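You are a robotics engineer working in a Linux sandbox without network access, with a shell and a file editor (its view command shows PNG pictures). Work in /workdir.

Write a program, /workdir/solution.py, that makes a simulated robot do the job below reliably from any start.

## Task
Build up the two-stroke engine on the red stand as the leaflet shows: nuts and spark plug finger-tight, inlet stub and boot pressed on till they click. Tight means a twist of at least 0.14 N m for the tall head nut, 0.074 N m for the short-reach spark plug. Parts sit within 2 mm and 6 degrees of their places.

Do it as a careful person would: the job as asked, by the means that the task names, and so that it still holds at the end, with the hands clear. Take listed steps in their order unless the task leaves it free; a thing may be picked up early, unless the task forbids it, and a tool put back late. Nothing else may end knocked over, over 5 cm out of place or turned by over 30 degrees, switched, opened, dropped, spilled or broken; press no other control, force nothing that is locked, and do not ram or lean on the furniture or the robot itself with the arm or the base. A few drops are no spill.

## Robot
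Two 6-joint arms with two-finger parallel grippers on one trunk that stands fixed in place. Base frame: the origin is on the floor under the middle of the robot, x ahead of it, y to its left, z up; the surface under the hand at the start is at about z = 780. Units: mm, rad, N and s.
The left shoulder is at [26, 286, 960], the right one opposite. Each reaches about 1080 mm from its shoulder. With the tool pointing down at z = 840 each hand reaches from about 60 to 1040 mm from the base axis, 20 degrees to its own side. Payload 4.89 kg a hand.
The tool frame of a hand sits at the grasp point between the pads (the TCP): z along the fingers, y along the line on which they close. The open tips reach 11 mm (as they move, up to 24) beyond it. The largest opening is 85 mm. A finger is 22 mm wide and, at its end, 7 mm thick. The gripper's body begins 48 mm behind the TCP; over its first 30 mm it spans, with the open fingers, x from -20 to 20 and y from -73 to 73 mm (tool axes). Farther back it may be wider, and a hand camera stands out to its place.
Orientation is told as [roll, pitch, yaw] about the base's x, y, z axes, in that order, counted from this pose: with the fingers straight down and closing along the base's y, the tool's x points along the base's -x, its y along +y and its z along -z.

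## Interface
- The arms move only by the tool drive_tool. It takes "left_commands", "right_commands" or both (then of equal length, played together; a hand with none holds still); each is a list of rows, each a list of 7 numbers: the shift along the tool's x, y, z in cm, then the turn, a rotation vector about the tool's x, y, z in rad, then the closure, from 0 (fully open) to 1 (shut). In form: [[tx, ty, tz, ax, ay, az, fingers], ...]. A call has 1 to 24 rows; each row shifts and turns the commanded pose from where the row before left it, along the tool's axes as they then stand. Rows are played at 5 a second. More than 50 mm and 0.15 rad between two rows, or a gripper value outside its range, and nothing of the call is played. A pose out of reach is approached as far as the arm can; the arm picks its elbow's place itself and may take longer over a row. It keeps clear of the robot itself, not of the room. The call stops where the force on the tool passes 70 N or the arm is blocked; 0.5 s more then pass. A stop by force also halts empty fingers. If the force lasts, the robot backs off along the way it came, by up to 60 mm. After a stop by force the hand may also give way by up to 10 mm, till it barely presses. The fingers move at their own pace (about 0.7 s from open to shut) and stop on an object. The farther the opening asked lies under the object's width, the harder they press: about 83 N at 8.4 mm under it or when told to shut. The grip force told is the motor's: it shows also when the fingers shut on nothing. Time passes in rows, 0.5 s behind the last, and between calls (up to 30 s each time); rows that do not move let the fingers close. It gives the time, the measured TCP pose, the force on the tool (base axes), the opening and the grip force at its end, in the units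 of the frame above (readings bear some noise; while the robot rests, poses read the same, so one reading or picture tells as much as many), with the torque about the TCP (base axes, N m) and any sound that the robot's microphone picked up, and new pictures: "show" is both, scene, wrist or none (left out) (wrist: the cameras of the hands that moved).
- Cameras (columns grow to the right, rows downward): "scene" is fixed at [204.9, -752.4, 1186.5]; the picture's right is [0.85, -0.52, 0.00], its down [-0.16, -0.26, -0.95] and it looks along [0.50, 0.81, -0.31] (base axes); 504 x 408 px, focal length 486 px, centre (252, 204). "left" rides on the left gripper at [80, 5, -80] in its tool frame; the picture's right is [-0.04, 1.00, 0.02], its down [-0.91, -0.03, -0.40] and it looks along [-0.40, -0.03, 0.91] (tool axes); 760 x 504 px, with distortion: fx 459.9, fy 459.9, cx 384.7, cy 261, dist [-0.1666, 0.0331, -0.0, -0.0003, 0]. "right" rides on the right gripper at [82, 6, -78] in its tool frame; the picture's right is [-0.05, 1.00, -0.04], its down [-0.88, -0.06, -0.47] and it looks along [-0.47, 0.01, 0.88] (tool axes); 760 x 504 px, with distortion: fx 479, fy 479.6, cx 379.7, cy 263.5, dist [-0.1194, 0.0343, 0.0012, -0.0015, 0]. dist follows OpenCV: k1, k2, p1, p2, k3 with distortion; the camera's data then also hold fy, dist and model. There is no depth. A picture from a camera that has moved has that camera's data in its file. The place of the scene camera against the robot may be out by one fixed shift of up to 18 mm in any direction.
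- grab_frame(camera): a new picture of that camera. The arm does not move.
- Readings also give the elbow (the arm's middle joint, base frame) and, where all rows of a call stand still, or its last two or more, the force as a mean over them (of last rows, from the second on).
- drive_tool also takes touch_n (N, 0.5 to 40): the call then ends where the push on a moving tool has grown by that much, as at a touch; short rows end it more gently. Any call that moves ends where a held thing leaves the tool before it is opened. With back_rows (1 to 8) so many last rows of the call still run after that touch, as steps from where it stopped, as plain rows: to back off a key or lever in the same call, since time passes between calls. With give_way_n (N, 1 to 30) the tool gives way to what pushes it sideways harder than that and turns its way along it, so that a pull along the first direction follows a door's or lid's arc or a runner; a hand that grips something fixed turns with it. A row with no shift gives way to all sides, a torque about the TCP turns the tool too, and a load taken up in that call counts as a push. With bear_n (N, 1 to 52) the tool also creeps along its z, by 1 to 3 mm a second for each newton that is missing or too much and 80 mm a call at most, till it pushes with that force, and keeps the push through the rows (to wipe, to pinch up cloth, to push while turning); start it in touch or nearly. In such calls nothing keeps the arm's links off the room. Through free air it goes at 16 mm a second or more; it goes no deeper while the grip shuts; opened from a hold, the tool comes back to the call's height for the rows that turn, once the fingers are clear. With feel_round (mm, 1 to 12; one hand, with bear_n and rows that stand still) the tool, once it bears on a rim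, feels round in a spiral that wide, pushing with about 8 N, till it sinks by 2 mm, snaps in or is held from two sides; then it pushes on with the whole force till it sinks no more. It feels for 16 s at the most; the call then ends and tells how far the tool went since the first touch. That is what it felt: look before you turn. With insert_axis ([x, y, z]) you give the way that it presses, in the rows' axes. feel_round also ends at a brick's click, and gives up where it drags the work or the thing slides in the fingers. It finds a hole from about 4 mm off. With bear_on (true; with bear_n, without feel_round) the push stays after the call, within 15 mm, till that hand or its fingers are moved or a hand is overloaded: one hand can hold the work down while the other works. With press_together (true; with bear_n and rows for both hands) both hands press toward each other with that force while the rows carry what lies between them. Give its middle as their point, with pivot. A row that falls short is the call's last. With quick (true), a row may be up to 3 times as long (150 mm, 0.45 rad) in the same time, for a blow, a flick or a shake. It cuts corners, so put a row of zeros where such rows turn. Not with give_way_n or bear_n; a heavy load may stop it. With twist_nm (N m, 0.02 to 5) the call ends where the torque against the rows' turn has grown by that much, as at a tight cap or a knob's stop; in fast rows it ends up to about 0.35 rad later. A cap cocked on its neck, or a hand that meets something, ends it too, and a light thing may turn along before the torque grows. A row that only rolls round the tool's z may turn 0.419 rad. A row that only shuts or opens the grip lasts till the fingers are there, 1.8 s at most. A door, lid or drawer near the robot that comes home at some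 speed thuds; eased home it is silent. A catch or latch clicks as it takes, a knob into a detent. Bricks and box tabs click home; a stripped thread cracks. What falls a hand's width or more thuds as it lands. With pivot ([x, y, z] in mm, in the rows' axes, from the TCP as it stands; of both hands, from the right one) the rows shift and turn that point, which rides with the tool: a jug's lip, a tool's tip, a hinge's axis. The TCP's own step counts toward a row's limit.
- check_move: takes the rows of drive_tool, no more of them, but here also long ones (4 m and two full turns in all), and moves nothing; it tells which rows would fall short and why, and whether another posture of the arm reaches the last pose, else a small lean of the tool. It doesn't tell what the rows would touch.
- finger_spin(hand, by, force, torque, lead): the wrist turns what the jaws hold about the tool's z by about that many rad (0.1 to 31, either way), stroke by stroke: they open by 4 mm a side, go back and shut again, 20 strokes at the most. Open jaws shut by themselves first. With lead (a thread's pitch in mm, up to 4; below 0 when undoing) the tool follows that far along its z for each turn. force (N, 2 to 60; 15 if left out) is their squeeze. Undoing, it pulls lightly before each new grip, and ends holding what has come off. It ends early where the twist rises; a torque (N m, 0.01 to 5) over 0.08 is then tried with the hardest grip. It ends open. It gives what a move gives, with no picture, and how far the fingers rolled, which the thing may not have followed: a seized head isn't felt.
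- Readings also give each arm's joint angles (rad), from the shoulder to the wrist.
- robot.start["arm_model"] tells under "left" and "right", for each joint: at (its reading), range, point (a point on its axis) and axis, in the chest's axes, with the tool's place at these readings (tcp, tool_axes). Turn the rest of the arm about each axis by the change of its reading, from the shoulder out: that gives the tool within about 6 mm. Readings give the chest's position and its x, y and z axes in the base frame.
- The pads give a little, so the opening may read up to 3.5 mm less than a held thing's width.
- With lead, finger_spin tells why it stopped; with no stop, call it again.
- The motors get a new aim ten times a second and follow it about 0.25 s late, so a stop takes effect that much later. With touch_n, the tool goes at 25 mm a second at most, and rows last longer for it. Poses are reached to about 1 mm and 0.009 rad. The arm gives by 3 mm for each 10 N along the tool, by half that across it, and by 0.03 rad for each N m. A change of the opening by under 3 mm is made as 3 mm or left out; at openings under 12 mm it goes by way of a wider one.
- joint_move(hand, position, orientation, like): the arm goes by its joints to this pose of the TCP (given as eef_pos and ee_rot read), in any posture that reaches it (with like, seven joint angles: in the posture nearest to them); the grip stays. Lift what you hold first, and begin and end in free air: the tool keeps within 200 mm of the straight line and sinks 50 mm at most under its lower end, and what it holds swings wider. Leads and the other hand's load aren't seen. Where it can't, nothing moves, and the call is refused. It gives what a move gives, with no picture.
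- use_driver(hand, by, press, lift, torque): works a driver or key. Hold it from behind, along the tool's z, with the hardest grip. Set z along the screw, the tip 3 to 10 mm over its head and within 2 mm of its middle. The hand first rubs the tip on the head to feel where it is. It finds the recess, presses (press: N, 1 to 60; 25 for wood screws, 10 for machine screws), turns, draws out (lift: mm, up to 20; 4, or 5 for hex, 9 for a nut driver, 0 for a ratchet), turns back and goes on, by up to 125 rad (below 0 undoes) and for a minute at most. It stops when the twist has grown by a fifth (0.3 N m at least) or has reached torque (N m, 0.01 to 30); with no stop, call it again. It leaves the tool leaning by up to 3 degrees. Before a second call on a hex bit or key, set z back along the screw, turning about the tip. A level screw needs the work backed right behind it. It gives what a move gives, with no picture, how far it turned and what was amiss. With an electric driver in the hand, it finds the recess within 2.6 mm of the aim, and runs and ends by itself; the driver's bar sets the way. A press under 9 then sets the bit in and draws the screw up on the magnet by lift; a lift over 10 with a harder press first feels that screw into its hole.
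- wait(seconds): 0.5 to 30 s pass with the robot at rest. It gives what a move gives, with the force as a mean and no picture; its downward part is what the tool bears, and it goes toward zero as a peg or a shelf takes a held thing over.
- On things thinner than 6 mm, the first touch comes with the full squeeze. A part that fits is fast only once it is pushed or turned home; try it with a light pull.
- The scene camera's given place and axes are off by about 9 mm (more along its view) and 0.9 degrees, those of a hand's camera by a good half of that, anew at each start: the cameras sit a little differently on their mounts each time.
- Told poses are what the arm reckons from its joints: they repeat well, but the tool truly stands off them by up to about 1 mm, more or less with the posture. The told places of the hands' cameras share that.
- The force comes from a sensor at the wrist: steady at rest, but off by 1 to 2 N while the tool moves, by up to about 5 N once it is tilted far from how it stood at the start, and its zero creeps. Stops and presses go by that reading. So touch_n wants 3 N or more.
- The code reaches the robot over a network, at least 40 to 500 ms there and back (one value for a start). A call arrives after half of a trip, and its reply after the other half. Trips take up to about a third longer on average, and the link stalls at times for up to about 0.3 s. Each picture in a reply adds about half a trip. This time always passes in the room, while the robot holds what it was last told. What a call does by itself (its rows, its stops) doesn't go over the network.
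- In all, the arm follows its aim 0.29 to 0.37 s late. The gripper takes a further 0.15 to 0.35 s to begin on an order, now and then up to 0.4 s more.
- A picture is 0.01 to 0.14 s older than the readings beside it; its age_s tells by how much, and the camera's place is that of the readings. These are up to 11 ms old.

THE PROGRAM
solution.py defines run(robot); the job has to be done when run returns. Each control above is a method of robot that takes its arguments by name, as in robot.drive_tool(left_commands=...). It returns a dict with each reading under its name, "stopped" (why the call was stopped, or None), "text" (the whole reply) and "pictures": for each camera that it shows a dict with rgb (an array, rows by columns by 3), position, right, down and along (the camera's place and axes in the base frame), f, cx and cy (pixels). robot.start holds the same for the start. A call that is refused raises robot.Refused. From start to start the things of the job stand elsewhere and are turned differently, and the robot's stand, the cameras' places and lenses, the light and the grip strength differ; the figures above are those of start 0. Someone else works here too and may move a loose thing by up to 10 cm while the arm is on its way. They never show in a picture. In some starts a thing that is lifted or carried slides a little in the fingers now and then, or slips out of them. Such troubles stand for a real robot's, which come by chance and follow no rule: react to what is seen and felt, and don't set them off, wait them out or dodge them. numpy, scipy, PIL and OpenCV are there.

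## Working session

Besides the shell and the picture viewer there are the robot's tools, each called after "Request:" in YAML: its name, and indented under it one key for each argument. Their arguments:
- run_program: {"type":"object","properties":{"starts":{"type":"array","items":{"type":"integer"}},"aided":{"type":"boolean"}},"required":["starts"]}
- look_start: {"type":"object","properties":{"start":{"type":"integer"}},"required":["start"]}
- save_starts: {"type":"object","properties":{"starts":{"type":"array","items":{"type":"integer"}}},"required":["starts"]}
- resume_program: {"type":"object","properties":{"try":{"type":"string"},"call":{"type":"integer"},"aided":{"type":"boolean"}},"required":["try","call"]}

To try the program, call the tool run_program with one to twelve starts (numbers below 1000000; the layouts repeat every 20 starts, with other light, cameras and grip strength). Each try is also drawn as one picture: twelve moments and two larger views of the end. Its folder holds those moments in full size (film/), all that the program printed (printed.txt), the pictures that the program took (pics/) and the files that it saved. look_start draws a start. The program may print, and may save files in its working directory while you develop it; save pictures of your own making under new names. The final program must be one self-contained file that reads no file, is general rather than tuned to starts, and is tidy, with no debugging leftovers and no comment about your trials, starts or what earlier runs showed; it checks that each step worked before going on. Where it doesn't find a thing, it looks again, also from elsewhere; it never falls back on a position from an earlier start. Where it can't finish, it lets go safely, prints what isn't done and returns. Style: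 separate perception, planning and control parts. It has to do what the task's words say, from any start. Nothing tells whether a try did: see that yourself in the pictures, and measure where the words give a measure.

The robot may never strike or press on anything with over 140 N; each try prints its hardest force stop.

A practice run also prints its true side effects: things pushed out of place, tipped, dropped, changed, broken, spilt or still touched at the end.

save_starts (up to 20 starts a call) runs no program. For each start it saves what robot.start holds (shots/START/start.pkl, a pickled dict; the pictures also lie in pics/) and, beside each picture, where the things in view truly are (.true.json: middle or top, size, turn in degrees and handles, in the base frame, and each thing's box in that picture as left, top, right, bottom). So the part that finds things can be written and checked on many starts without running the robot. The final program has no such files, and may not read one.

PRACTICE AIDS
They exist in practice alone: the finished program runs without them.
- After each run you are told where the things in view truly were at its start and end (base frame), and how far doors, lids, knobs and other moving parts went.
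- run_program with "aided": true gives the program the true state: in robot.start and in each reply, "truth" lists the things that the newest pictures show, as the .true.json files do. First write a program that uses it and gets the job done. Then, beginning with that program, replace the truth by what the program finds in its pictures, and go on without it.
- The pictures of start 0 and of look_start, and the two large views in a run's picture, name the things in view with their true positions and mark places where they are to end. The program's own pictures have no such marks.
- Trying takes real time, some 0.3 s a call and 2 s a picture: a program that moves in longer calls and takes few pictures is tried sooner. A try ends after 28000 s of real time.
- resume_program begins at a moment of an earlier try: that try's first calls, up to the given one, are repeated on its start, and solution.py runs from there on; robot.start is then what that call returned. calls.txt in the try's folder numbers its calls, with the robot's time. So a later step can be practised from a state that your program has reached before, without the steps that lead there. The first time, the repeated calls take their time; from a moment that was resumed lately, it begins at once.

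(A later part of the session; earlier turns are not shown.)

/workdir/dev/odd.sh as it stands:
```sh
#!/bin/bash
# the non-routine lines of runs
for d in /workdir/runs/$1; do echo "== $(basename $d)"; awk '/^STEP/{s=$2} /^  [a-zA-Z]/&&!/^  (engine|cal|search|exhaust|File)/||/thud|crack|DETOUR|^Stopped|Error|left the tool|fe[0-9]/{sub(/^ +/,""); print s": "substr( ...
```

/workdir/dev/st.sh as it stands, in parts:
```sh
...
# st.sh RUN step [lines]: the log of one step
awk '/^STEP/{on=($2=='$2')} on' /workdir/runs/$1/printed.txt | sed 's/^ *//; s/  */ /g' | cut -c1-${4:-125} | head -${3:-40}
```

Request:
run_program:
  starts: [205,207,209,210,211,216,218,140]
  aided: true

```text
start 205: the program ran to its end; ended at 224 s after 135 calls; force stops 0; side effects: none; picture: runs/036_start205/film.png
truly, at the start (base frame, mm): reed valve block middle [601.0, -326.0, 814.0], turned 4.0 degrees; green base gasket middle [606.0, 187.0, 812.0], turned -101.0 degrees; finned cylinder barrel middle [790.0, 98.0, 833.0], turned -31.0 degrees; copper head gasket middle [631.0, 315.0, 811.0], turned 68.0 degrees; cylinder head middle [755.0, 292.0, 818.0], turned 22.0 degrees; hollow dowel middle [642.0, -355.0, 801.0], turned -168.0 degrees; head washer middle [529.0, -201.0, 804.0], turned 87.0 degrees; hollow dowel middle [606.0, -384.0, 801.0], turned 178.0 degrees; head washer middle [516.0, -240.0, 804.0], turned -112.0 degrees; head washer middle [504.0, -279.0, 804.0], turned 66.0 degrees; head washer middle [491.0, -319.0, 804.0], turned 87.0 degrees; rubber inlet stub middle [643.0, -248.0, 810.0], turned -65.0 degrees; tall head nut middle [485.0, -150.0, 793.0], turned -117.0 degrees; tall head nut middle [706.0, -412.0, 793.0], turned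 -4.0 degrees; tall head nut middle [713.0, -366.0, 796.0], turned -139.0 degrees; tall head nut middle [482.0, -362.0, 801.0], turned 95.0 degrees
truly, at the end (base frame, mm): reed valve block middle [601.0, -326.0, 814.0], turned 4.0 degrees; green base gasket middle [606.0, 187.0, 812.0], turned -101.0 degrees; finned cylinder barrel middle [790.0, 98.0, 833.0], turned -31.0 degrees; copper head gasket middle [631.0, 315.0, 811.0], turned 68.0 degrees; cylinder head middle [755.0, 292.0, 818.0], turned 22.0 degrees; hollow dowel middle [653.0, -23.0, 875.0], turned 178.0 degrees; head washer middle [529.0, -201.0, 804.0], turned 87.0 degrees; hollow dowel middle [693.0, -86.0, 876.0], turned 162.0 degrees; head washer middle [516.0, -240.0, 804.0], turned -112.0 degrees; head washer middle [504.0, -279.0, 804.0], turned 66.0 degrees; head washer middle [491.0, -319.0, 804.0], turned 87.0 degrees; rubber inlet stub middle [643.0, -248.0, 810.0], turned -65.0 degrees; tall head nut middle [485.0, -150.0, 793.0], turned -117.0 degrees; tall head nut middle [706.0, -412.0, 793.0], turned -4.0 degrees; tall head nut middle [713.0, -366.0, 796.0], turned -139.0 degrees; tall head nut middle [479.0, -362.0, 801.0], turned 179.0 degrees
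                                                                                                                                                                                                                                                                                                                                                                                                                                                                                                                                                                                                                                                                                                                                                                                                                                                                                                                                                                                                                                                                                                                                                                                                                                                                                                                                                                                                                                                                                                                                                                                                                                                                                                                                                                                                                                                                                                                                                                                                                                                                                                                                                                                                                                                                                                                                                                                                                                                                                                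                                                                      
END real 446 step 4 dev stop

start 207: the program ran to its end; ended at 221 s after 132 calls; force stops 8, the hardest at 70 N; side effects: none; picture: runs/036_start207/film.png
truly, at the start (base frame, mm): reed valve block middle [600.0, -295.0, 804.0], turned -78.0 degrees; green base gasket middle [580.0, 264.0, 806.0], turned -93.0 degrees; finned cylinder barrel middle [766.0, 281.0, 831.0], turned 125.0 degrees; copper head gasket middle [585.0, 384.0, 806.0], turned -81.0 degrees; cylinder head middle [713.0, 393.0, 814.0], turned 59.0 degrees; hollow dowel middle [634.0, -216.0, 800.0], turned -31.0 degrees; head washer middle [546.0, -74.0, 803.0], turned -101.0 degrees; hollow dowel middle [568.0, -120.0, 800.0], turned 0.0 degrees; head washer middle [541.0, -117.0, 803.0], turned -79.0 degrees; head washer middle [535.0, -159.0, 803.0], turned -112.0 degrees; head washer middle [529.0, -202.0, 803.0], turned -93.0 degrees; rubber inlet stub middle [668.0, -204.0, 809.0], turned -165.0 degrees; tall head nut middle [671.0, -152.0, 800.0], turned -65.0 degrees; tall head nut middle [585.0, -89.0, 800.0], turned -37.0 degrees; tall head nut middle [509.0, -197.0, 800.0], turned -34.0 degrees; tall head nut middle [730.0, -270.0, 800.0], turned 90.0 degrees
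truly, at the end (base frame, mm): reed valve block middle [600.0, -295.0, 804.0], turned -78.0 degrees; green base gasket middle [580.0, 264.0, 806.0], turned -93.0 degrees; finned cylinder barrel middle [766.0, 281.0, 831.0], turned 125.0 degrees; copper head gasket middle [585.0, 384.0, 806.0], turned -81.0 degrees; cylinder head middle [713.0, 393.0, 814.0], turned 59.0 degrees; hollow dowel middle [698.0, 52.0, 876.0], turned 91.0 degrees; head washer middle [546.0, -74.0, 803.0], turned -101.0 degrees; hollow dowel middle [646.0, 110.0, 880.0], turned -59.0 degrees; head washer middle [541.0, -117.0, 803.0], turned -79.0 degrees; head washer middle [535.0, -159.0, 803.0], turned -112.0 degrees; head washer middle [529.0, -202.0, 803.0], turned -93.0 degrees; rubber inlet stub middle [713.0, -213.0, 809.0], turned -166.0 degrees; tall head nut middle [668.0, -154.0, 799.0], turned -146.0 degrees; tall head nut middle [583.0, -92.0, 799.0], turned -118.0 degrees; tall head nut middle [506.0, -200.0, 799.0], turned -119.0 degrees; tall head nut middle [727.0, -269.0, 799.0], turned 170.0 degrees
                                                                                                                                                                                                                                                                                                                                                                                                                                                                                                                                                                                                                                                                                                                                                                                                                                                                                                                                                                                                                                                                                                                                                                                                                                                                                                                                   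                                                                                                                                                                                                                                                                                                                                                                                                                                                                                                                                                                                                                                                                                                                                                                                                                                                                                                                                                                                                                                                                                                                                                                                                                                   
END real 418 step 4 dev stop

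start 209: the program ran to its end; ended at 382 s after 188 calls; force stops 1, the hardest at 70 N; side effects: none; picture: runs/036_start209/film.png
truly, at the start (base frame, mm): reed valve block middle [343.0, -225.0, 807.0], turned 154.0 degrees; green base gasket middle [350.0, 295.0, 803.0], turned -87.0 degrees; finned cylinder barrel middle [550.0, 289.0, 826.0], turned 22.0 degrees; copper head gasket middle [342.0, 425.0, 803.0], turned 113.0 degrees; cylinder head middle [485.0, 434.0, 810.0], turned -87.0 degrees; hollow dowel middle [538.0, -67.0, 794.0], turned -12.0 degrees; head washer middle [355.0, -51.0, 797.0], turned 97.0 degrees; hollow dowel middle [442.0, -107.0, 794.0], turned 149.0 degrees; head washer middle [355.0, -93.0, 797.0], turned 82.0 degrees; head washer middle [355.0, -137.0, 797.0], turned -95.0 degrees; head washer middle [355.0, -180.0, 797.0], turned -89.0 degrees; rubber inlet stub middle [491.0, -140.0, 803.0], turned 94.0 degrees; tall head nut middle [421.0, -175.0, 794.0], turned 71.0 degrees; tall head nut middle [563.0, -154.0, 794.0], turned 145.0 degrees; tall head nut middle [493.0, -193.0, 794.0], turned 176.0 degrees; tall head nut middle [507.0, -258.0, 785.0], turned 100.0 degrees
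truly, at the end (base frame, mm): reed valve block middle [363.0, -235.0, 800.0], turned 154.0 degrees; green base gasket middle [350.0, 295.0, 803.0], turned -87.0 degrees; finned cylinder barrel middle [550.0, 289.0, 826.0], turned 22.0 degrees; copper head gasket middle [342.0, 425.0, 803.0], turned 113.0 degrees; cylinder head middle [485.0, 434.0, 810.0], turned -87.0 degrees; hollow dowel middle [504.0, 91.0, 870.0], turned 125.0 degrees; head washer middle [356.0, -53.0, 797.0], turned 98.0 degrees; hollow dowel middle [446.0, 142.0, 870.0], turned 94.0 degrees; head washer middle [357.0, -95.0, 797.0], turned 82.0 degrees; head washer middle [358.0, -139.0, 797.0], turned -94.0 degrees; head washer middle [358.0, -182.0, 797.0], turned -88.0 degrees; rubber inlet stub middle [493.0, -140.0, 803.0], turned 95.0 degrees; tall head nut middle [422.0, -175.0, 794.0], turned 154.0 degrees; tall head nut middle [563.0, -156.0, 794.0], turned -130.0 degrees; tall head nut middle [496.0, -190.0, 794.0], turned 93.0 degrees; tall head nut middle [507.0, -258.0, 785.0], turned 100.0 degrees
                                                                                                                                                                                                                                                                                                                                                                                                                                                                                                                                                                                                                                                                                                                                                                                                                                                                                                                                                                                                                                                                                                                                                                                                                                                                                                                                            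                                                                                                                                                                                                                                                                                                                                                                                                                                                                                                                                                                                                                                                                                                                                                                                                                                                                                                                                                                                                                                                                                                                                                                                                                          
END real 892 step 4 dev stop

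start 210: the program ran to its end; ended at 325 s after 150 calls; force stops 1, the hardest at 70 N; side effects: none; picture: runs/036_start210/film.png
truly, at the start (base frame, mm): reed valve block middle [642.0, -90.0, 796.0], turned 68.0 degrees; green base gasket middle [565.0, 308.0, 801.0], turned -101.0 degrees; finned cylinder barrel middle [740.0, 236.0, 828.0], turned 22.0 degrees; copper head gasket middle [591.0, 423.0, 801.0], turned -105.0 degrees; cylinder head middle [714.0, 397.0, 809.0], turned -101.0 degrees; hollow dowel middle [606.0, -180.0, 794.0], turned -77.0 degrees; head washer middle [465.0, -112.0, 797.0], turned -100.0 degrees; hollow dowel middle [466.0, -302.0, 794.0], turned -93.0 degrees; head washer middle [459.0, -158.0, 797.0], turned -95.0 degrees; head washer middle [452.0, -204.0, 797.0], turned 72.0 degrees; head washer middle [446.0, -250.0, 797.0], turned 91.0 degrees; rubber inlet stub middle [534.0, -237.0, 804.0], turned 154.0 degrees; tall head nut middle [518.0, -92.0, 794.0], turned 116.0 degrees; tall head nut middle [616.0, -214.0, 794.0], turned 0.0 degrees; tall head nut middle [543.0, -179.0, 794.0], turned 45.0 degrees; tall head nut middle [586.0, -215.0, 794.0], turned 12.0 degrees
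truly, at the end (base frame, mm): reed valve block middle [640.0, -92.0, 796.0], turned 73.0 degrees; green base gasket middle [565.0, 308.0, 801.0], turned -101.0 degrees; finned cylinder barrel middle [740.0, 236.0, 828.0], turned 22.0 degrees; copper head gasket middle [591.0, 423.0, 801.0], turned -105.0 degrees; cylinder head middle [714.0, 397.0, 809.0], turned -101.0 degrees; hollow dowel middle [694.0, 12.0, 877.0], turned -17.0 degrees; head washer middle [465.0, -112.0, 797.0], turned -100.0 degrees; head washer middle [459.0, -158.0, 797.0], turned -95.0 degrees; head washer middle [452.0, -204.0, 797.0], turned 72.0 degrees; head washer middle [446.0, -250.0, 797.0], turned 91.0 degrees; rubber inlet stub middle [534.0, -237.0, 804.0], turned 154.0 degrees; tall head nut middle [518.0, -92.0, 794.0], turned 116.0 degrees; tall head nut middle [616.0, -214.0, 794.0], turned 0.0 degrees; tall head nut middle [543.0, -179.0, 794.0], turned 45.0 degrees; tall head nut middle [586.0, -216.0, 794.0], turned 12.0 degrees; short-reach spark plug middle [585.0, -331.0, 798.0], turned 86.0 degrees
                                                                                                                                                                                                                                                                                                                                                                                                                                                                                                                                                                                                                                                                                                                                                                                                                                                                                                                                                                                                                                                                                                                                                                                                                                                                                                                                 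                                                                                                                                                                                                                                                                                                                                                                                                                                                                                                                                                                                                                                                                                                                                                                                                                                                                                                                                                                                                                                                                                                                                                                                                                                     
END real 671 step 4 dev stop

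start 211: the program ran to its end; ended at 251 s after 143 calls; force stops 0; side effects: none; picture: runs/036_start211/film.png
truly, at the start (base frame, mm): reed valve block middle [693.0, -164.0, 803.0], turned 10.0 degrees; green base gasket middle [498.0, 129.0, 808.0], turned -81.0 degrees; finned cylinder barrel middle [639.0, 152.0, 831.0], turned -81.0 degrees; copper head gasket middle [477.0, 258.0, 808.0], turned 113.0 degrees; cylinder head middle [614.0, 269.0, 815.0], turned -37.0 degrees; hollow dowel middle [792.0, -423.0, 791.0], turned -108.0 degrees; head washer middle [529.0, -258.0, 802.0], turned 107.0 degrees; hollow dowel middle [652.0, -293.0, 799.0], turned 19.0 degrees; head washer middle [534.0, -300.0, 802.0], turned -82.0 degrees; head washer middle [540.0, -342.0, 802.0], turned -104.0 degrees; head washer middle [546.0, -384.0, 802.0], turned 91.0 degrees; rubber inlet stub middle [755.0, -330.0, 808.0], turned -128.0 degrees; tall head nut middle [661.0, -268.0, 799.0], turned -116.0 degrees; tall head nut middle [536.0, -370.0, 799.0], turned -93.0 degrees; tall head nut middle [605.0, -434.0, 799.0], turned -35.0 degrees; tall head nut middle [582.0, -400.0, 799.0], turned 168.0 degrees
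truly, at the end (base frame, mm): reed valve block middle [693.0, -164.0, 803.0], turned 10.0 degrees; green base gasket middle [498.0, 129.0, 808.0], turned -81.0 degrees; finned cylinder barrel middle [639.0, 152.0, 831.0], turned -81.0 degrees; copper head gasket middle [477.0, 258.0, 808.0], turned 113.0 degrees; cylinder head middle [614.0, 269.0, 815.0], turned -37.0 degrees; hollow dowel middle [590.0, -34.0, 874.0], turned -108.0 degrees; head washer middle [529.0, -258.0, 802.0], turned 107.0 degrees; hollow dowel middle [660.0, -63.0, 874.0], turned 114.0 degrees; head washer middle [534.0, -300.0, 802.0], turned -82.0 degrees; head washer middle [540.0, -342.0, 802.0], turned -104.0 degrees; head washer middle [546.0, -384.0, 802.0], turned 91.0 degrees; rubber inlet stub middle [755.0, -330.0, 808.0], turned -128.0 degrees; tall head nut middle [661.0, -268.0, 799.0], turned -116.0 degrees; tall head nut middle [536.0, -370.0, 799.0], turned -93.0 degrees; tall head nut middle [605.0, -434.0, 799.0], turned -35.0 degrees; tall head nut middle [582.0, -400.0, 799.0], turned 168.0 degrees
                                                                                                                                                                                                                                                                                                                                                                                                                                                                                                                                                                                                                                                                                                                                                                                                                                                                                                                                                                                                                                                                                                                                                                                                                                                                                                                                  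                                                                                                                                                                                                                                                                                                                                                                                                                                                                                                                                                                                                                                                                                                                                                                                                                                                                                                                                                                                                                                                                                                                                                                                                                                    
END real 478 step 4 dev stop

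start 216: the program ran to its end; ended at 355 s after 159 calls; force stops 1, the hardest at 70 N; side effects: none; picture: runs/036_start216/film.png
truly, at the start (base frame, mm): reed valve block middle [633.0, -160.0, 813.0], turned 169.0 degrees; green base gasket middle [568.0, 201.0, 806.0], turned -86.0 degrees; finned cylinder barrel middle [771.0, 229.0, 833.0], turned 95.0 degrees; copper head gasket middle [559.0, 334.0, 806.0], turned -70.0 degrees; cylinder head middle [689.0, 325.0, 814.0], turned -149.0 degrees; hollow dowel middle [763.0, -191.0, 800.0], turned -174.0 degrees; head washer middle [565.0, -153.0, 803.0], turned 98.0 degrees; hollow dowel middle [689.0, -125.0, 800.0], turned -124.0 degrees; head washer middle [567.0, -198.0, 803.0], turned -78.0 degrees; head washer middle [568.0, -243.0, 803.0], turned 104.0 degrees; head washer middle [569.0, -288.0, 803.0], turned 59.0 degrees; rubber inlet stub middle [730.0, -294.0, 809.0], turned 165.0 degrees; tall head nut middle [682.0, -323.0, 800.0], turned 107.0 degrees; tall head nut middle [706.0, -132.0, 800.0], turned 22.0 degrees; tall head nut middle [788.0, -322.0, 800.0], turned -106.0 degrees; tall head nut middle [559.0, -336.0, 800.0], turned -129.0 degrees
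truly, at the end (base frame, mm): reed valve block middle [633.0, -160.0, 813.0], turned 169.0 degrees; green base gasket middle [568.0, 201.0, 806.0], turned -86.0 degrees; finned cylinder barrel middle [771.0, 229.0, 833.0], turned 95.0 degrees; copper head gasket middle [559.0, 334.0, 806.0], turned -70.0 degrees; cylinder head middle [689.0, 325.0, 814.0], turned -149.0 degrees; hollow dowel middle [727.0, -1.0, 879.0], turned -122.0 degrees; head washer middle [565.0, -153.0, 803.0], turned 98.0 degrees; hollow dowel middle [666.0, 52.0, 881.0], turned 79.0 degrees; head washer middle [567.0, -198.0, 803.0], turned -78.0 degrees; head washer middle [568.0, -243.0, 803.0], turned 104.0 degrees; head washer middle [569.0, -288.0, 803.0], turned 59.0 degrees; rubber inlet stub middle [730.0, -294.0, 809.0], turned 165.0 degrees; tall head nut middle [682.0, -323.0, 800.0], turned 27.0 degrees; tall head nut middle [708.0, -135.0, 799.0], turned -62.0 degrees; tall head nut middle [791.0, -324.0, 799.0], turned -23.0 degrees; tall head nut middle [562.0, -339.0, 799.0], turned -46.0 degrees
                                                                                                                                                                                                                                                                                                                                                                                                                                                                                                                                                                                                                                                                                                                                                                                                                                                                                                                                                                                                                                                                                                                                                                                                                                                                                                                                         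                                                                                                                                                                                                                                                                                                                                                                                                                                                                                                                                                                                                                                                                                                                                                                                                                                                                                                                                                                                                                                                                                                                                                                                                                             
END real 580 step 4 dev stop

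start 218: the program ran to its end; ended at 229 s after 131 calls; force stops 0; side effects: none; picture: runs/036_start218/film.png
truly, at the start (base frame, mm): reed valve block middle [686.0, -269.0, 802.0], turned -4.0 degrees; green base gasket middle [525.0, 261.0, 797.0], turned -82.0 degrees; finned cylinder barrel middle [715.0, 255.0, 822.0], turned 135.0 degrees; copper head gasket middle [504.0, 375.0, 797.0], turned 100.0 degrees; cylinder head middle [633.0, 394.0, 805.0], turned -82.0 degrees; hollow dowel middle [739.0, -261.0, 788.0], turned -165.0 degrees; head washer middle [547.0, -127.0, 791.0], turned -82.0 degrees; hollow dowel middle [621.0, -112.0, 788.0], turned -169.0 degrees; head washer middle [557.0, -171.0, 791.0], turned 85.0 degrees; head washer middle [568.0, -214.0, 791.0], turned 98.0 degrees; head washer middle [578.0, -257.0, 791.0], turned -89.0 degrees; rubber inlet stub middle [663.0, -173.0, 798.0], turned -107.0 degrees; tall head nut middle [603.0, -143.0, 788.0], turned -150.0 degrees; tall head nut middle [521.0, -117.0, 788.0], turned -24.0 degrees; tall head nut middle [622.0, -277.0, 788.0], turned -142.0 degrees; tall head nut middle [574.0, -288.0, 788.0], turned 65.0 degrees
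truly, at the end (base frame, mm): reed valve block middle [686.0, -269.0, 802.0], turned -4.0 degrees; green base gasket middle [525.0, 261.0, 797.0], turned -82.0 degrees; finned cylinder barrel middle [715.0, 255.0, 822.0], turned 135.0 degrees; copper head gasket middle [504.0, 375.0, 797.0], turned 100.0 degrees; cylinder head middle [633.0, 394.0, 805.0], turned -82.0 degrees; head washer middle [547.0, -127.0, 791.0], turned -82.0 degrees; hollow dowel middle [678.0, 65.0, 867.0], turned -65.0 degrees; head washer middle [557.0, -171.0, 791.0], turned 85.0 degrees; head washer middle [568.0, -214.0, 791.0], turned 98.0 degrees; head washer middle [578.0, -257.0, 791.0], turned -89.0 degrees; rubber inlet stub middle [663.0, -173.0, 798.0], turned -107.0 degrees; tall head nut middle [601.0, -140.0, 788.0], turned 131.0 degrees; tall head nut middle [523.0, -114.0, 788.0], turned 57.0 degrees; tall head nut middle [619.0, -275.0, 788.0], turned 139.0 degrees; tall head nut middle [572.0, -286.0, 788.0], turned 145.0 degrees; short-reach spark plug middle [699.0, -134.0, 792.0], turned -145.0 degrees
                                                                                                                                                                                                                                                                                                                                                                                                                                                                                                                                                                                                                                                                                                                                                                                                                                                                                                                                                                                                                                                                                                                                                                                                                                                                                                                            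                                                                                                                                                                                                                                                                                                                                                                                                                                                                                                                                                                                                                                                                                                                                                                                                                                                                                                                                                                                                                                                                                                                                                                                                                                          
END real 458 step 4 dev stop

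start 140: the program ran to its end; ended at 185 s after 97 calls; force stops 0; side effects: none; picture: runs/036_start140/film.png
truly, at the start (base frame, mm): reed valve block middle [718.0, -296.0, 807.0], turned 49.0 degrees; green base gasket middle [505.0, 196.0, 805.0], turned -84.0 degrees; finned cylinder barrel middle [694.0, 203.0, 827.0], turned 115.0 degrees; copper head gasket middle [492.0, 323.0, 805.0], turned -73.0 degrees; cylinder head middle [610.0, 332.0, 812.0], turned -160.0 degrees; hollow dowel middle [523.0, -208.0, 795.0], turned -127.0 degrees; head washer middle [541.0, -138.0, 798.0], turned 108.0 degrees; hollow dowel middle [731.0, -113.0, 795.0], turned -176.0 degrees; head washer middle [544.0, -180.0, 798.0], turned 67.0 degrees; head washer middle [547.0, -222.0, 798.0], turned 98.0 degrees; head washer middle [549.0, -262.0, 798.0], turned 91.0 degrees; rubber inlet stub middle [614.0, -338.0, 795.0], turned 27.0 degrees; tall head nut middle [668.0, -314.0, 794.0], turned -6.0 degrees; tall head nut middle [607.0, -119.0, 795.0], turned -170.0 degrees; tall head nut middle [754.0, -249.0, 795.0], turned -152.0 degrees; tall head nut middle [665.0, -173.0, 795.0], turned -114.0 degrees
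truly, at the end (base frame, mm): reed valve block middle [718.0, -296.0, 807.0], turned 49.0 degrees; green base gasket middle [505.0, 196.0, 805.0], turned -84.0 degrees; finned cylinder barrel middle [694.0, 203.0, 827.0], turned 115.0 degrees; copper head gasket middle [492.0, 323.0, 805.0], turned -73.0 degrees; cylinder head middle [610.0, 332.0, 812.0], turned -160.0 degrees; hollow dowel middle [607.0, 56.0, 869.0], turned -153.0 degrees; head washer middle [541.0, -138.0, 798.0], turned 108.0 degrees; hollow dowel middle [666.0, 11.0, 869.0], turned 112.0 degrees; head washer middle [544.0, -180.0, 798.0], turned 67.0 degrees; head washer middle [547.0, -222.0, 798.0], turned 98.0 degrees; head washer middle [549.0, -262.0, 798.0], turned 91.0 degrees; rubber inlet stub middle [614.0, -338.0, 795.0], turned 27.0 degrees; tall head nut middle [668.0, -314.0, 794.0], turned -6.0 degrees; tall head nut middle [607.0, -119.0, 795.0], turned -170.0 degrees; tall head nut middle [754.0, -249.0, 795.0], turned -152.0 degrees; tall head nut middle [665.0, -173.0, 795.0], turned -114.0 degrees
                                                                                                                                                                                                                                                                                                                                                                                                                                                                                                                                                                                                                                                                                                                                                                                                                                                                                                                                                                                                                                                                                                                                                                                                                                                                                                                                       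                                                                                                                                                                                                                                                                                                                                                                                                                                                                                                                                                                                                                                                                                                                                                                                                                                                                                                                                                                                                                                                                                                                                                                                                                               
END real 388 step 4 dev stop
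```

```bash
cd /workdir && sort -n /tmp/mem.out | tail -1; for s in 205 207 209 210 211 216 218 140; do echo "== $s"; grep -h "^X\|^STEP\|seat #" runs/036_start$s/printed.txt | sed 's/^STEP.*/\n/; s/ g[0-9]*$//; s/^X //; s/ *seat #[0-9]* [0-9.]* \[.* \([-0-9.]*\) *\].*/S\1/; s/ t0//' | tr -s ' ' | awk '{if($0=="")printf "\n"; else printf "%s| ",$0}' | grep . ; done
```

```text
2244 1739
== 205
std h0.5 T1.7 y169 t1 F[-3 -3 17]| 32 h0.4 T1.7 y169 t1 F[-6 -5 32]| tw0 h0.6 T1.7 y159 F[-1 0 1]| 18 h0.6 T1.7 y159 t1 F[-4 -3 17]| tw1 h0.9 T1.7 y174 t1 F[0 0 2]| 18 h0.8 T1.7 y173 t1 F[-2 -2 19]| tw2 h0.9 T1.7 y179 t1 F[1 0 1]| 18 h0.8 T1.7 y178 t1 F[-2 -3 18]| wig h0.8 T1.7 y179 t1 F[-2 -3 15]| 45 h0.7 T1.7 y179 t1 F[ -9 -10 46]| S0.71| 
std h0.9 T2.0 y163 F[-3 -2 19]| wig h0.9 T2.0 y163 F[-1 -1 19]| drop h17.5 T4.4 y167 t1 F[ 1 -1 0]| regrip h4.7 T4.4 y165 t1 F[ 0 -2 0]| 10 h1.4 T1.0 y165 t1 F[-1 -2 9]| 20 h1.4 T1.0 y165 t1 F[-4 -2 20]| 32 h1.4 T1.0 y165 t1 F[-6 -2 32]| drop h9.8 T4.4 y163 F[ 1 -2 0]| regrip h3.4 T4.4 y162 t1 F[ 0 -2 1]| 10 h1.1 T2.0 y162 t1 F[-2 -2 10]| 20 h1.1 T2.0 y162 t1 F[-3 -2 19]| wig h1.1 T2.0 y162 F[-4 -2 19]| S0.78| 
== 207
std h0.8 T0.6 y-69 t1 F[-4 -2 19]| 32 h0.9 T1.6 y-69 t1 F[1 1 1]| tw0 h2.9 T3.6 y-79 t1 F[1 1 1]| 18 h0.8 T3.6 y-80 t1 F[-1 -2 6]| tw1 h1.1 T3.6 y-65 t1 F[1 1 0]| 18 h0.8 T3.6 y-65 F[-2 -1 3]| tw2 h0.8 T4.6 y-60 F[-4 1 7]| 18 h0.7 T3.6 y-60 F[3 0 8]| wig h0.7 T3.6 y-59 F[0 0 1]| 45 h0.9 T3.6 y-59 F[ 6 -1 1]| S3.55| S2.83| 
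std h0.5 T2.6 y81 t1 F[ 0 -1 -1]| wig h0.3 T2.6 y87 t1 F[-2 -2 0]| drop h25.2 T-0.4 y91 t2 F[-1 0 -1]| regrip h4.4 T-0.4 y91 t2 F[-2 -2 0]| 10 h4.3 T-0.4 y91 t2 F[-4 -1 10]| 20 h4.3 T-0.4 y91 t2 F[-6 -1 19]| 32 h3.9 T-0.4 y91 F[-8 -2 32]| drop h4.4 T-0.4 y91 F[0 0 0]| regrip h4.2 T-0.4 y91 F[0 0 0]| 10 h4.2 T-0.4 y91 F[-3 -1 10]| 20 h4.1 T-0.4 y91 F[-5 -1 20]| wig h4.9 T-0.4 y91 F[-2 -7 20]| S0.24| 
== 209
std h1.0 T0.4 y95 t1 F[-1 -3 18]| 32 h1.0 T0.4 y95 t1 F[-2 -7 33]| tw0 h0.8 T0.4 y85 t1 F[1 0 4]| 18 h0.7 T0.4 y85 t1 F[ 0 -3 18]| tw1 h0.0 T-0.6 y92 t1 F[2 2 2]| 18 h-0.1 T-0.6 y92 t1 F[ 0 -2 17]| tw2 h0.1 T0.1 y97 t1 F[1 2 3]| 18 h0.1 T-0.2 y97 t1 F[ 0 -2 18]| wig h-0.1 T-0.6 y93 t1 F[-1 -2 18]| 45 h-0.2 T-0.6 y94 t2 F[-4 -9 45]| S0.48| 
std h0.5 T0.4 y121 t1 F[-2 -2 17]| wig h0.5 T0.4 y121 t1 F[-4 1 18]| drop h17.1 T-0.2 y122 t1 F[-1 -1 -2]| regrip h4.6 T-0.6 y122 t2 F[ 0 0 -1]| 10 h4.6 T-0.6 y122 t2 F[-3 -1 8]| 20 h4.5 T-0.6 y122 t2 F[-6 -2 20]| 32 h4.4 T-0.6 y121 t2 F[-8 -3 32]| drop h4.5 T-0.6 y121 t1 F[-1 0 -1]| regrip h4.8 T-0.6 y121 t2 F[-2 -2 -1]| 10 h4.7 T-0.6 y121 t2 F[-4 -2 11]| 20 h4.7 T-0.6 y121 t2 F[-7 -3 20]| wig h5.5 T-0.6 y125 F[ -3 -10 18]| S0.24| 
== 210
std h0.0 T1.7 y-150 F[-5 -6 18]| 32 h-0.1 T1.7 y-150 F[-8 -9 33]| tw0 h-0.3 T1.7 y-160 F[-3 -2 -2]| 18 h-0.3 T1.7 y-160 F[-4 -6 18]| tw1 h0.0 T1.7 y-157 t1 F[-2 1 -2]| 18 h-0.1 T1.7 y-157 F[-6 -7 19]| tw2 h0.1 T1.7 y-157 t1 F[-2 1 -2]| 18 h0.0 T1.7 y-157 F[-6 -2 18]| wig h0.1 T1.7 y-161 t1 F[-6 -2 16]| 45 h-0.1 T1.7 y-161 F[-10 -7 45]| S1.29| 
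std h0.0 T1.7 y-25 t2 F[-1 -3 17]| wig h-0.6 T1.7 y-19 t2 F[ 0 0 17]| drop h15.0 T0.0 y-20 F[ 0 -1 2]| regrip h6.8 T0.0 y-17 F[ 1 -3 6]| 10 h6.8 T0.0 y-17 F[-1 -4 9]| 20 h6.7 T0.0 y-17 F[-3 -5 19]| 32 h6.1 T0.0 y-17 F[-7 -6 33]| drop h6.2 T0.0 y-17 F[1 0 1]| regrip h7.2 T0.0 y-17 F[ 1 -4 7]| 10 h7.2 T0.0 y-17 F[-1 -5 10]| 20 h7.2 T0.0 y-17 F[-4 -5 22]| wig h6.5 T0.0 y-17 F[-3 -5 22]| S0.15| 
== 211
std h1.2 T0.7 y-118 t1 F[-3 0 17]| 32 h1.1 T0.7 y-118 t1 F[-5 -3 33]| tw0 h0.8 T0.4 y-127 t1 F[0 2 1]| 18 h0.8 T0.4 y-127 t1 F[-1 2 16]| tw1 h0.5 T0.4 y-113 t1 F[-1 2 1]| 18 h0.4 T0.0 y-113 t1 F[-4 0 18]| tw2 h0.6 T0.0 y-108 t1 F[-1 2 1]| 18 h0.6 T0.0 y-107 t1 F[-6 0 17]| wig h0.2 T-0.3 y-108 t1 F[-1 3 17]| 45 h0.1 T-0.3 y-108 t1 F[-9 -1 45]| S0.61| 
std h1.2 T0.7 y111 t1 F[ 0 -1 18]| wig h0.2 T-0.3 y111 F[ 0 2 17]| drop h17.6 T1.4 y113 t1 F[0 1 0]| regrip h4.3 T1.0 y113 t1 F[1 1 1]| 10 h4.3 T1.0 y113 t1 F[-1 0 10]| 20 h4.0 T0.7 y113 t2 F[-3 0 19]| 32 h2.9 T-0.3 y113 t1 F[-6 0 29]| drop h12.9 T-0.3 y114 t1 F[0 0 0]| regrip h5.8 T-0.3 y114 F[2 0 2]| 10 h5.8 T-0.3 y114 F[ 1 -1 12]| 20 h5.8 T-0.3 y114 F[ 0 0 18]| wig h5.5 T-0.3 y114 F[ 0 -3 20]| S0.49| 
== 216
std h-0.3 T2.3 y63 F[-6 4 19]| 32 h-0.3 T2.3 y63 F[-7 2 31]| tw0 h0.1 T3.0 y63 F[-4 2 2]| 18 h-0.0 T3.0 y63 F[-5 4 17]| tw1 h-0.2 T2.7 y70 t1 F[-1 3 2]| 18 h-0.4 T2.7 y70 t1 F[-1 3 18]| tw2 h0.3 T3.0 y74 t1 F[0 3 0]| 18 h-0.0 T3.0 y74 t1 F[-4 2 18]| wig h-0.1 T3.0 y80 t1 F[-28 1 53]| 45 h-0.1 T3.0 y80 F[-3 0 3]| S1.44| 
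std h0.6 T3.0 y-124 F[-6 2 19]| wig h0.7 T3.0 y-122 F[-4 1 17]| drop h15.5 T4.3 y-123 F[-1 1 0]| regrip h4.3 T4.3 y-123 t1 F[1 0 0]| 10 h4.1 T4.0 y-123 t2 F[-1 -1 10]| 20 h2.3 T2.3 y-123 t2 F[-3 -2 20]| 32 h0.6 T2.0 y-123 t1 F[-5 -3 31]| drop h0.6 T2.0 y-123 t1 F[0 0 0]| regrip h4.3 T2.0 y-123 t1 F[0 1 0]| 10 h4.3 T2.0 y-123 t1 F[-2 0 10]| 20 h3.7 T1.3 y-123 t1 F[-4 -1 20]| wig h1.5 T1.3 y-122 t1 F[-6 -1 20]| S0.67| 
== 218
std h0.3 T0.0 y178 t1 F[-4 -6 19]| 32 h0.3 T0.0 y178 t1 F[-6 -8 32]| tw0 h0.3 T0.0 y169 F[-1 0 0]| 18 h0.3 T0.0 y169 t1 F[-4 -4 18]| tw1 h0.3 T0.0 y-176 t1 F[0 0 0]| 18 h0.3 T0.0 y-176 t1 F[-2 -3 18]| tw2 h0.3 T0.0 y-171 t1 F[0 1 0]| 18 h0.2 T0.0 y-171 t1 F[-3 -3 18]| wig h0.2 T0.0 y-171 t1 F[-2 -2 16]| 45 h-0.1 T0.0 y-171 t1 F[-5 -7 46]| S0.97| 
std h1.4 T1.4 y-70 F[-2 0 19]| wig h0.1 T0.0 y-70 F[-7 -2 19]| drop h16.3 T0.7 y-66 t2 F[0 0 1]| regrip h4.9 T0.7 y-66 t2 F[ 0 -1 0]| 10 h4.9 T0.7 y-66 t2 F[-2 -1 10]| 20 h4.7 T0.4 y-66 t2 F[-4 -2 20]| 32 h4.3 T0.0 y-66 t2 F[-7 -2 31]| drop h9.2 T2.0 y-65 F[0 0 0]| regrip h5.5 T2.0 y-65 t1 F[0 0 0]| 10 h4.9 T1.4 y-65 t1 F[-2 -1 8]| 20 h4.8 T1.0 y-65 t1 F[-4 -2 20]| wig h3.4 T0.0 y-66 t1 F[-5 -2 19]| S| 
== 140
std h2.4 T3.4 y-164 t1 F[-1 -3 18]| 32 h0.9 T2.1 y-164 t1 F[-4 -5 31]| tw0 h0.7 T1.8 y-173 F[-1 -2 4]| 18 h0.7 T1.8 y-173 F[-1 -4 19]| tw1 h0.6 T1.4 y-158 F[ 0 -3 3]| 18 h0.6 T1.4 y-158 F[-2 -6 18]| tw2 h0.6 T1.4 y-153 F[ 0 -2 3]| 18 h0.5 T1.4 y-153 F[-2 -5 18]| wig h0.5 T1.4 y-153 F[-1 -2 17]| 45 h0.4 T1.4 y-153 t1 F[-3 -6 45]| S1.22| 
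S0.25| 
```

```bash
cd /workdir; for s in 207 209 210 216; do echo "== $s"; grep -n -B1 -i "70 N\|passed\|over" runs/036_start$s/printed.txt | tr -s ' ' | cut -c1-150 | head -9; done; grep -n "^STEP 2" -A14 runs/036_start207/printed.txt | tr -s ' ' | cut -c1-150 | tail -8;  dev/odd.sh '036_start209' 150 10; dev/odd.sh '036_start140' 150 10
```

```text
== 207
23-X std h0.8 T0.6 y-69 t1 F[-4 -2 19] g21
24: 101 be32 d[-0.2 0.3 0.1] F[1. 1.3 0.9] Tz-0.09 w9.5/22 the force on the tool passed its limit at 70 N (the readings are from 
--
27-X tw0 h2.9 T3.6 y-79 t1 F[1 1 1] g21
28: 107 be18 d[-0.7 0.3 -2.1] F[-1.1 -1.6 6.1] Tz-0.14 w9.5/22 the force on the tool passed its limit at 70 N (the readings are from 
--
31-X tw1 h1.1 T3.6 y-65 t1 F[1 1 0] g21
32: 112 be18 d[-0.6 0.3 -0.3] F[-1.6 -0.8 2.6] Tz-0.16 w9.5/22 the force on the tool passed its limit at 70 N (the readings are from 
--
== 209
45-X 45 h-0.2 T-0.6 y94 t2 F[-4 -9 45] g95
46: 142 d[0.2 0.1 0.3] F[2.4 1.1 3.6] Tz-0.09 w9.6/8 the force on the tool passed its limit at 70 N (the readings are from 
== 210
49-X 45 h-0.1 T1.7 y-161 t0 F[-10 -7 45] g32
50: 190 d[0.3 0. 0.3] F[-1.8 2.6 -2.2] Tz-0.04 w10.5/0 the force on the tool passed its limit at 70 N (the readings are from 
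== 216
41-X wig h-0.1 T3.0 y80 t1 F[-28 1 53] g26
42: 177 be45 d[-0.1 -0.1 0. ] F[-3.1 -0.4 3.2] Tz0.06 w10.1/26 the force on the tool passed its limit at 70 N (the readings are from 
18- follow 0.76 [ 0.04 0.14 -0. ] -0.00
19- 93 to4.5 d[-0.1 0. -7.1] F[ 0.6 0.6 -0.4] Tz-0.05 w9.5/21 
20- 98 to4.5 d[ 0.1 0.2 -94.5] F[0.4 0.3 2.7] Tz-0.11 w9.5/22 
21- 100 be18 d[-0.1 0.5 -0.1] F[-3.6 -1.9 18.8] Tz-0.19 w9.5/21 
22- lower aim [0.05 0.18] left 0.8 meets 100.7 fall 0.1
23-X std h0.8 T0.6 y-69 t1 F[-4 -2 19] g21
24- 101 be32 d[-0.2 0.3 0.1] F[1. 1.3 0.9] Tz-0.09 w9.5/22 the force on the tool passed its limit at 70 N (the readings are from 
25-X 32 h0.9 T1.6 y-69 t1 F[1 1 1] g22
== 036_start209
2: 110 be8,fe3.5 d[-0.7 -0.5 -0.4] F[1.5 0.9 2.7] Tz-0.12 w9.6/94 it sank and bears again, or is held from two sides; the commanded pose 
3: 315 be8,fe3.5 d[-0.7 -0.7 -0.4] F[-1.3  0.2 -0.4] Tz-0.15 w9.6/95 it sank and bears again, or is held from two sides; the commanded pose 
3: the dowel slipped out
4: Stopped: dev stop. Not done: reed block, inlet stub, base gasket, barrel, head gasket, head, washer, washer, washer, washer, nut, nut, nut, nut, spark
== 036_start140
4: Stopped: dev stop. Not done: reed block, inlet stub, base gasket, barrel, head gasket, head, washer, washer, washer, washer, nut, nut, nut, nut, spark
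```

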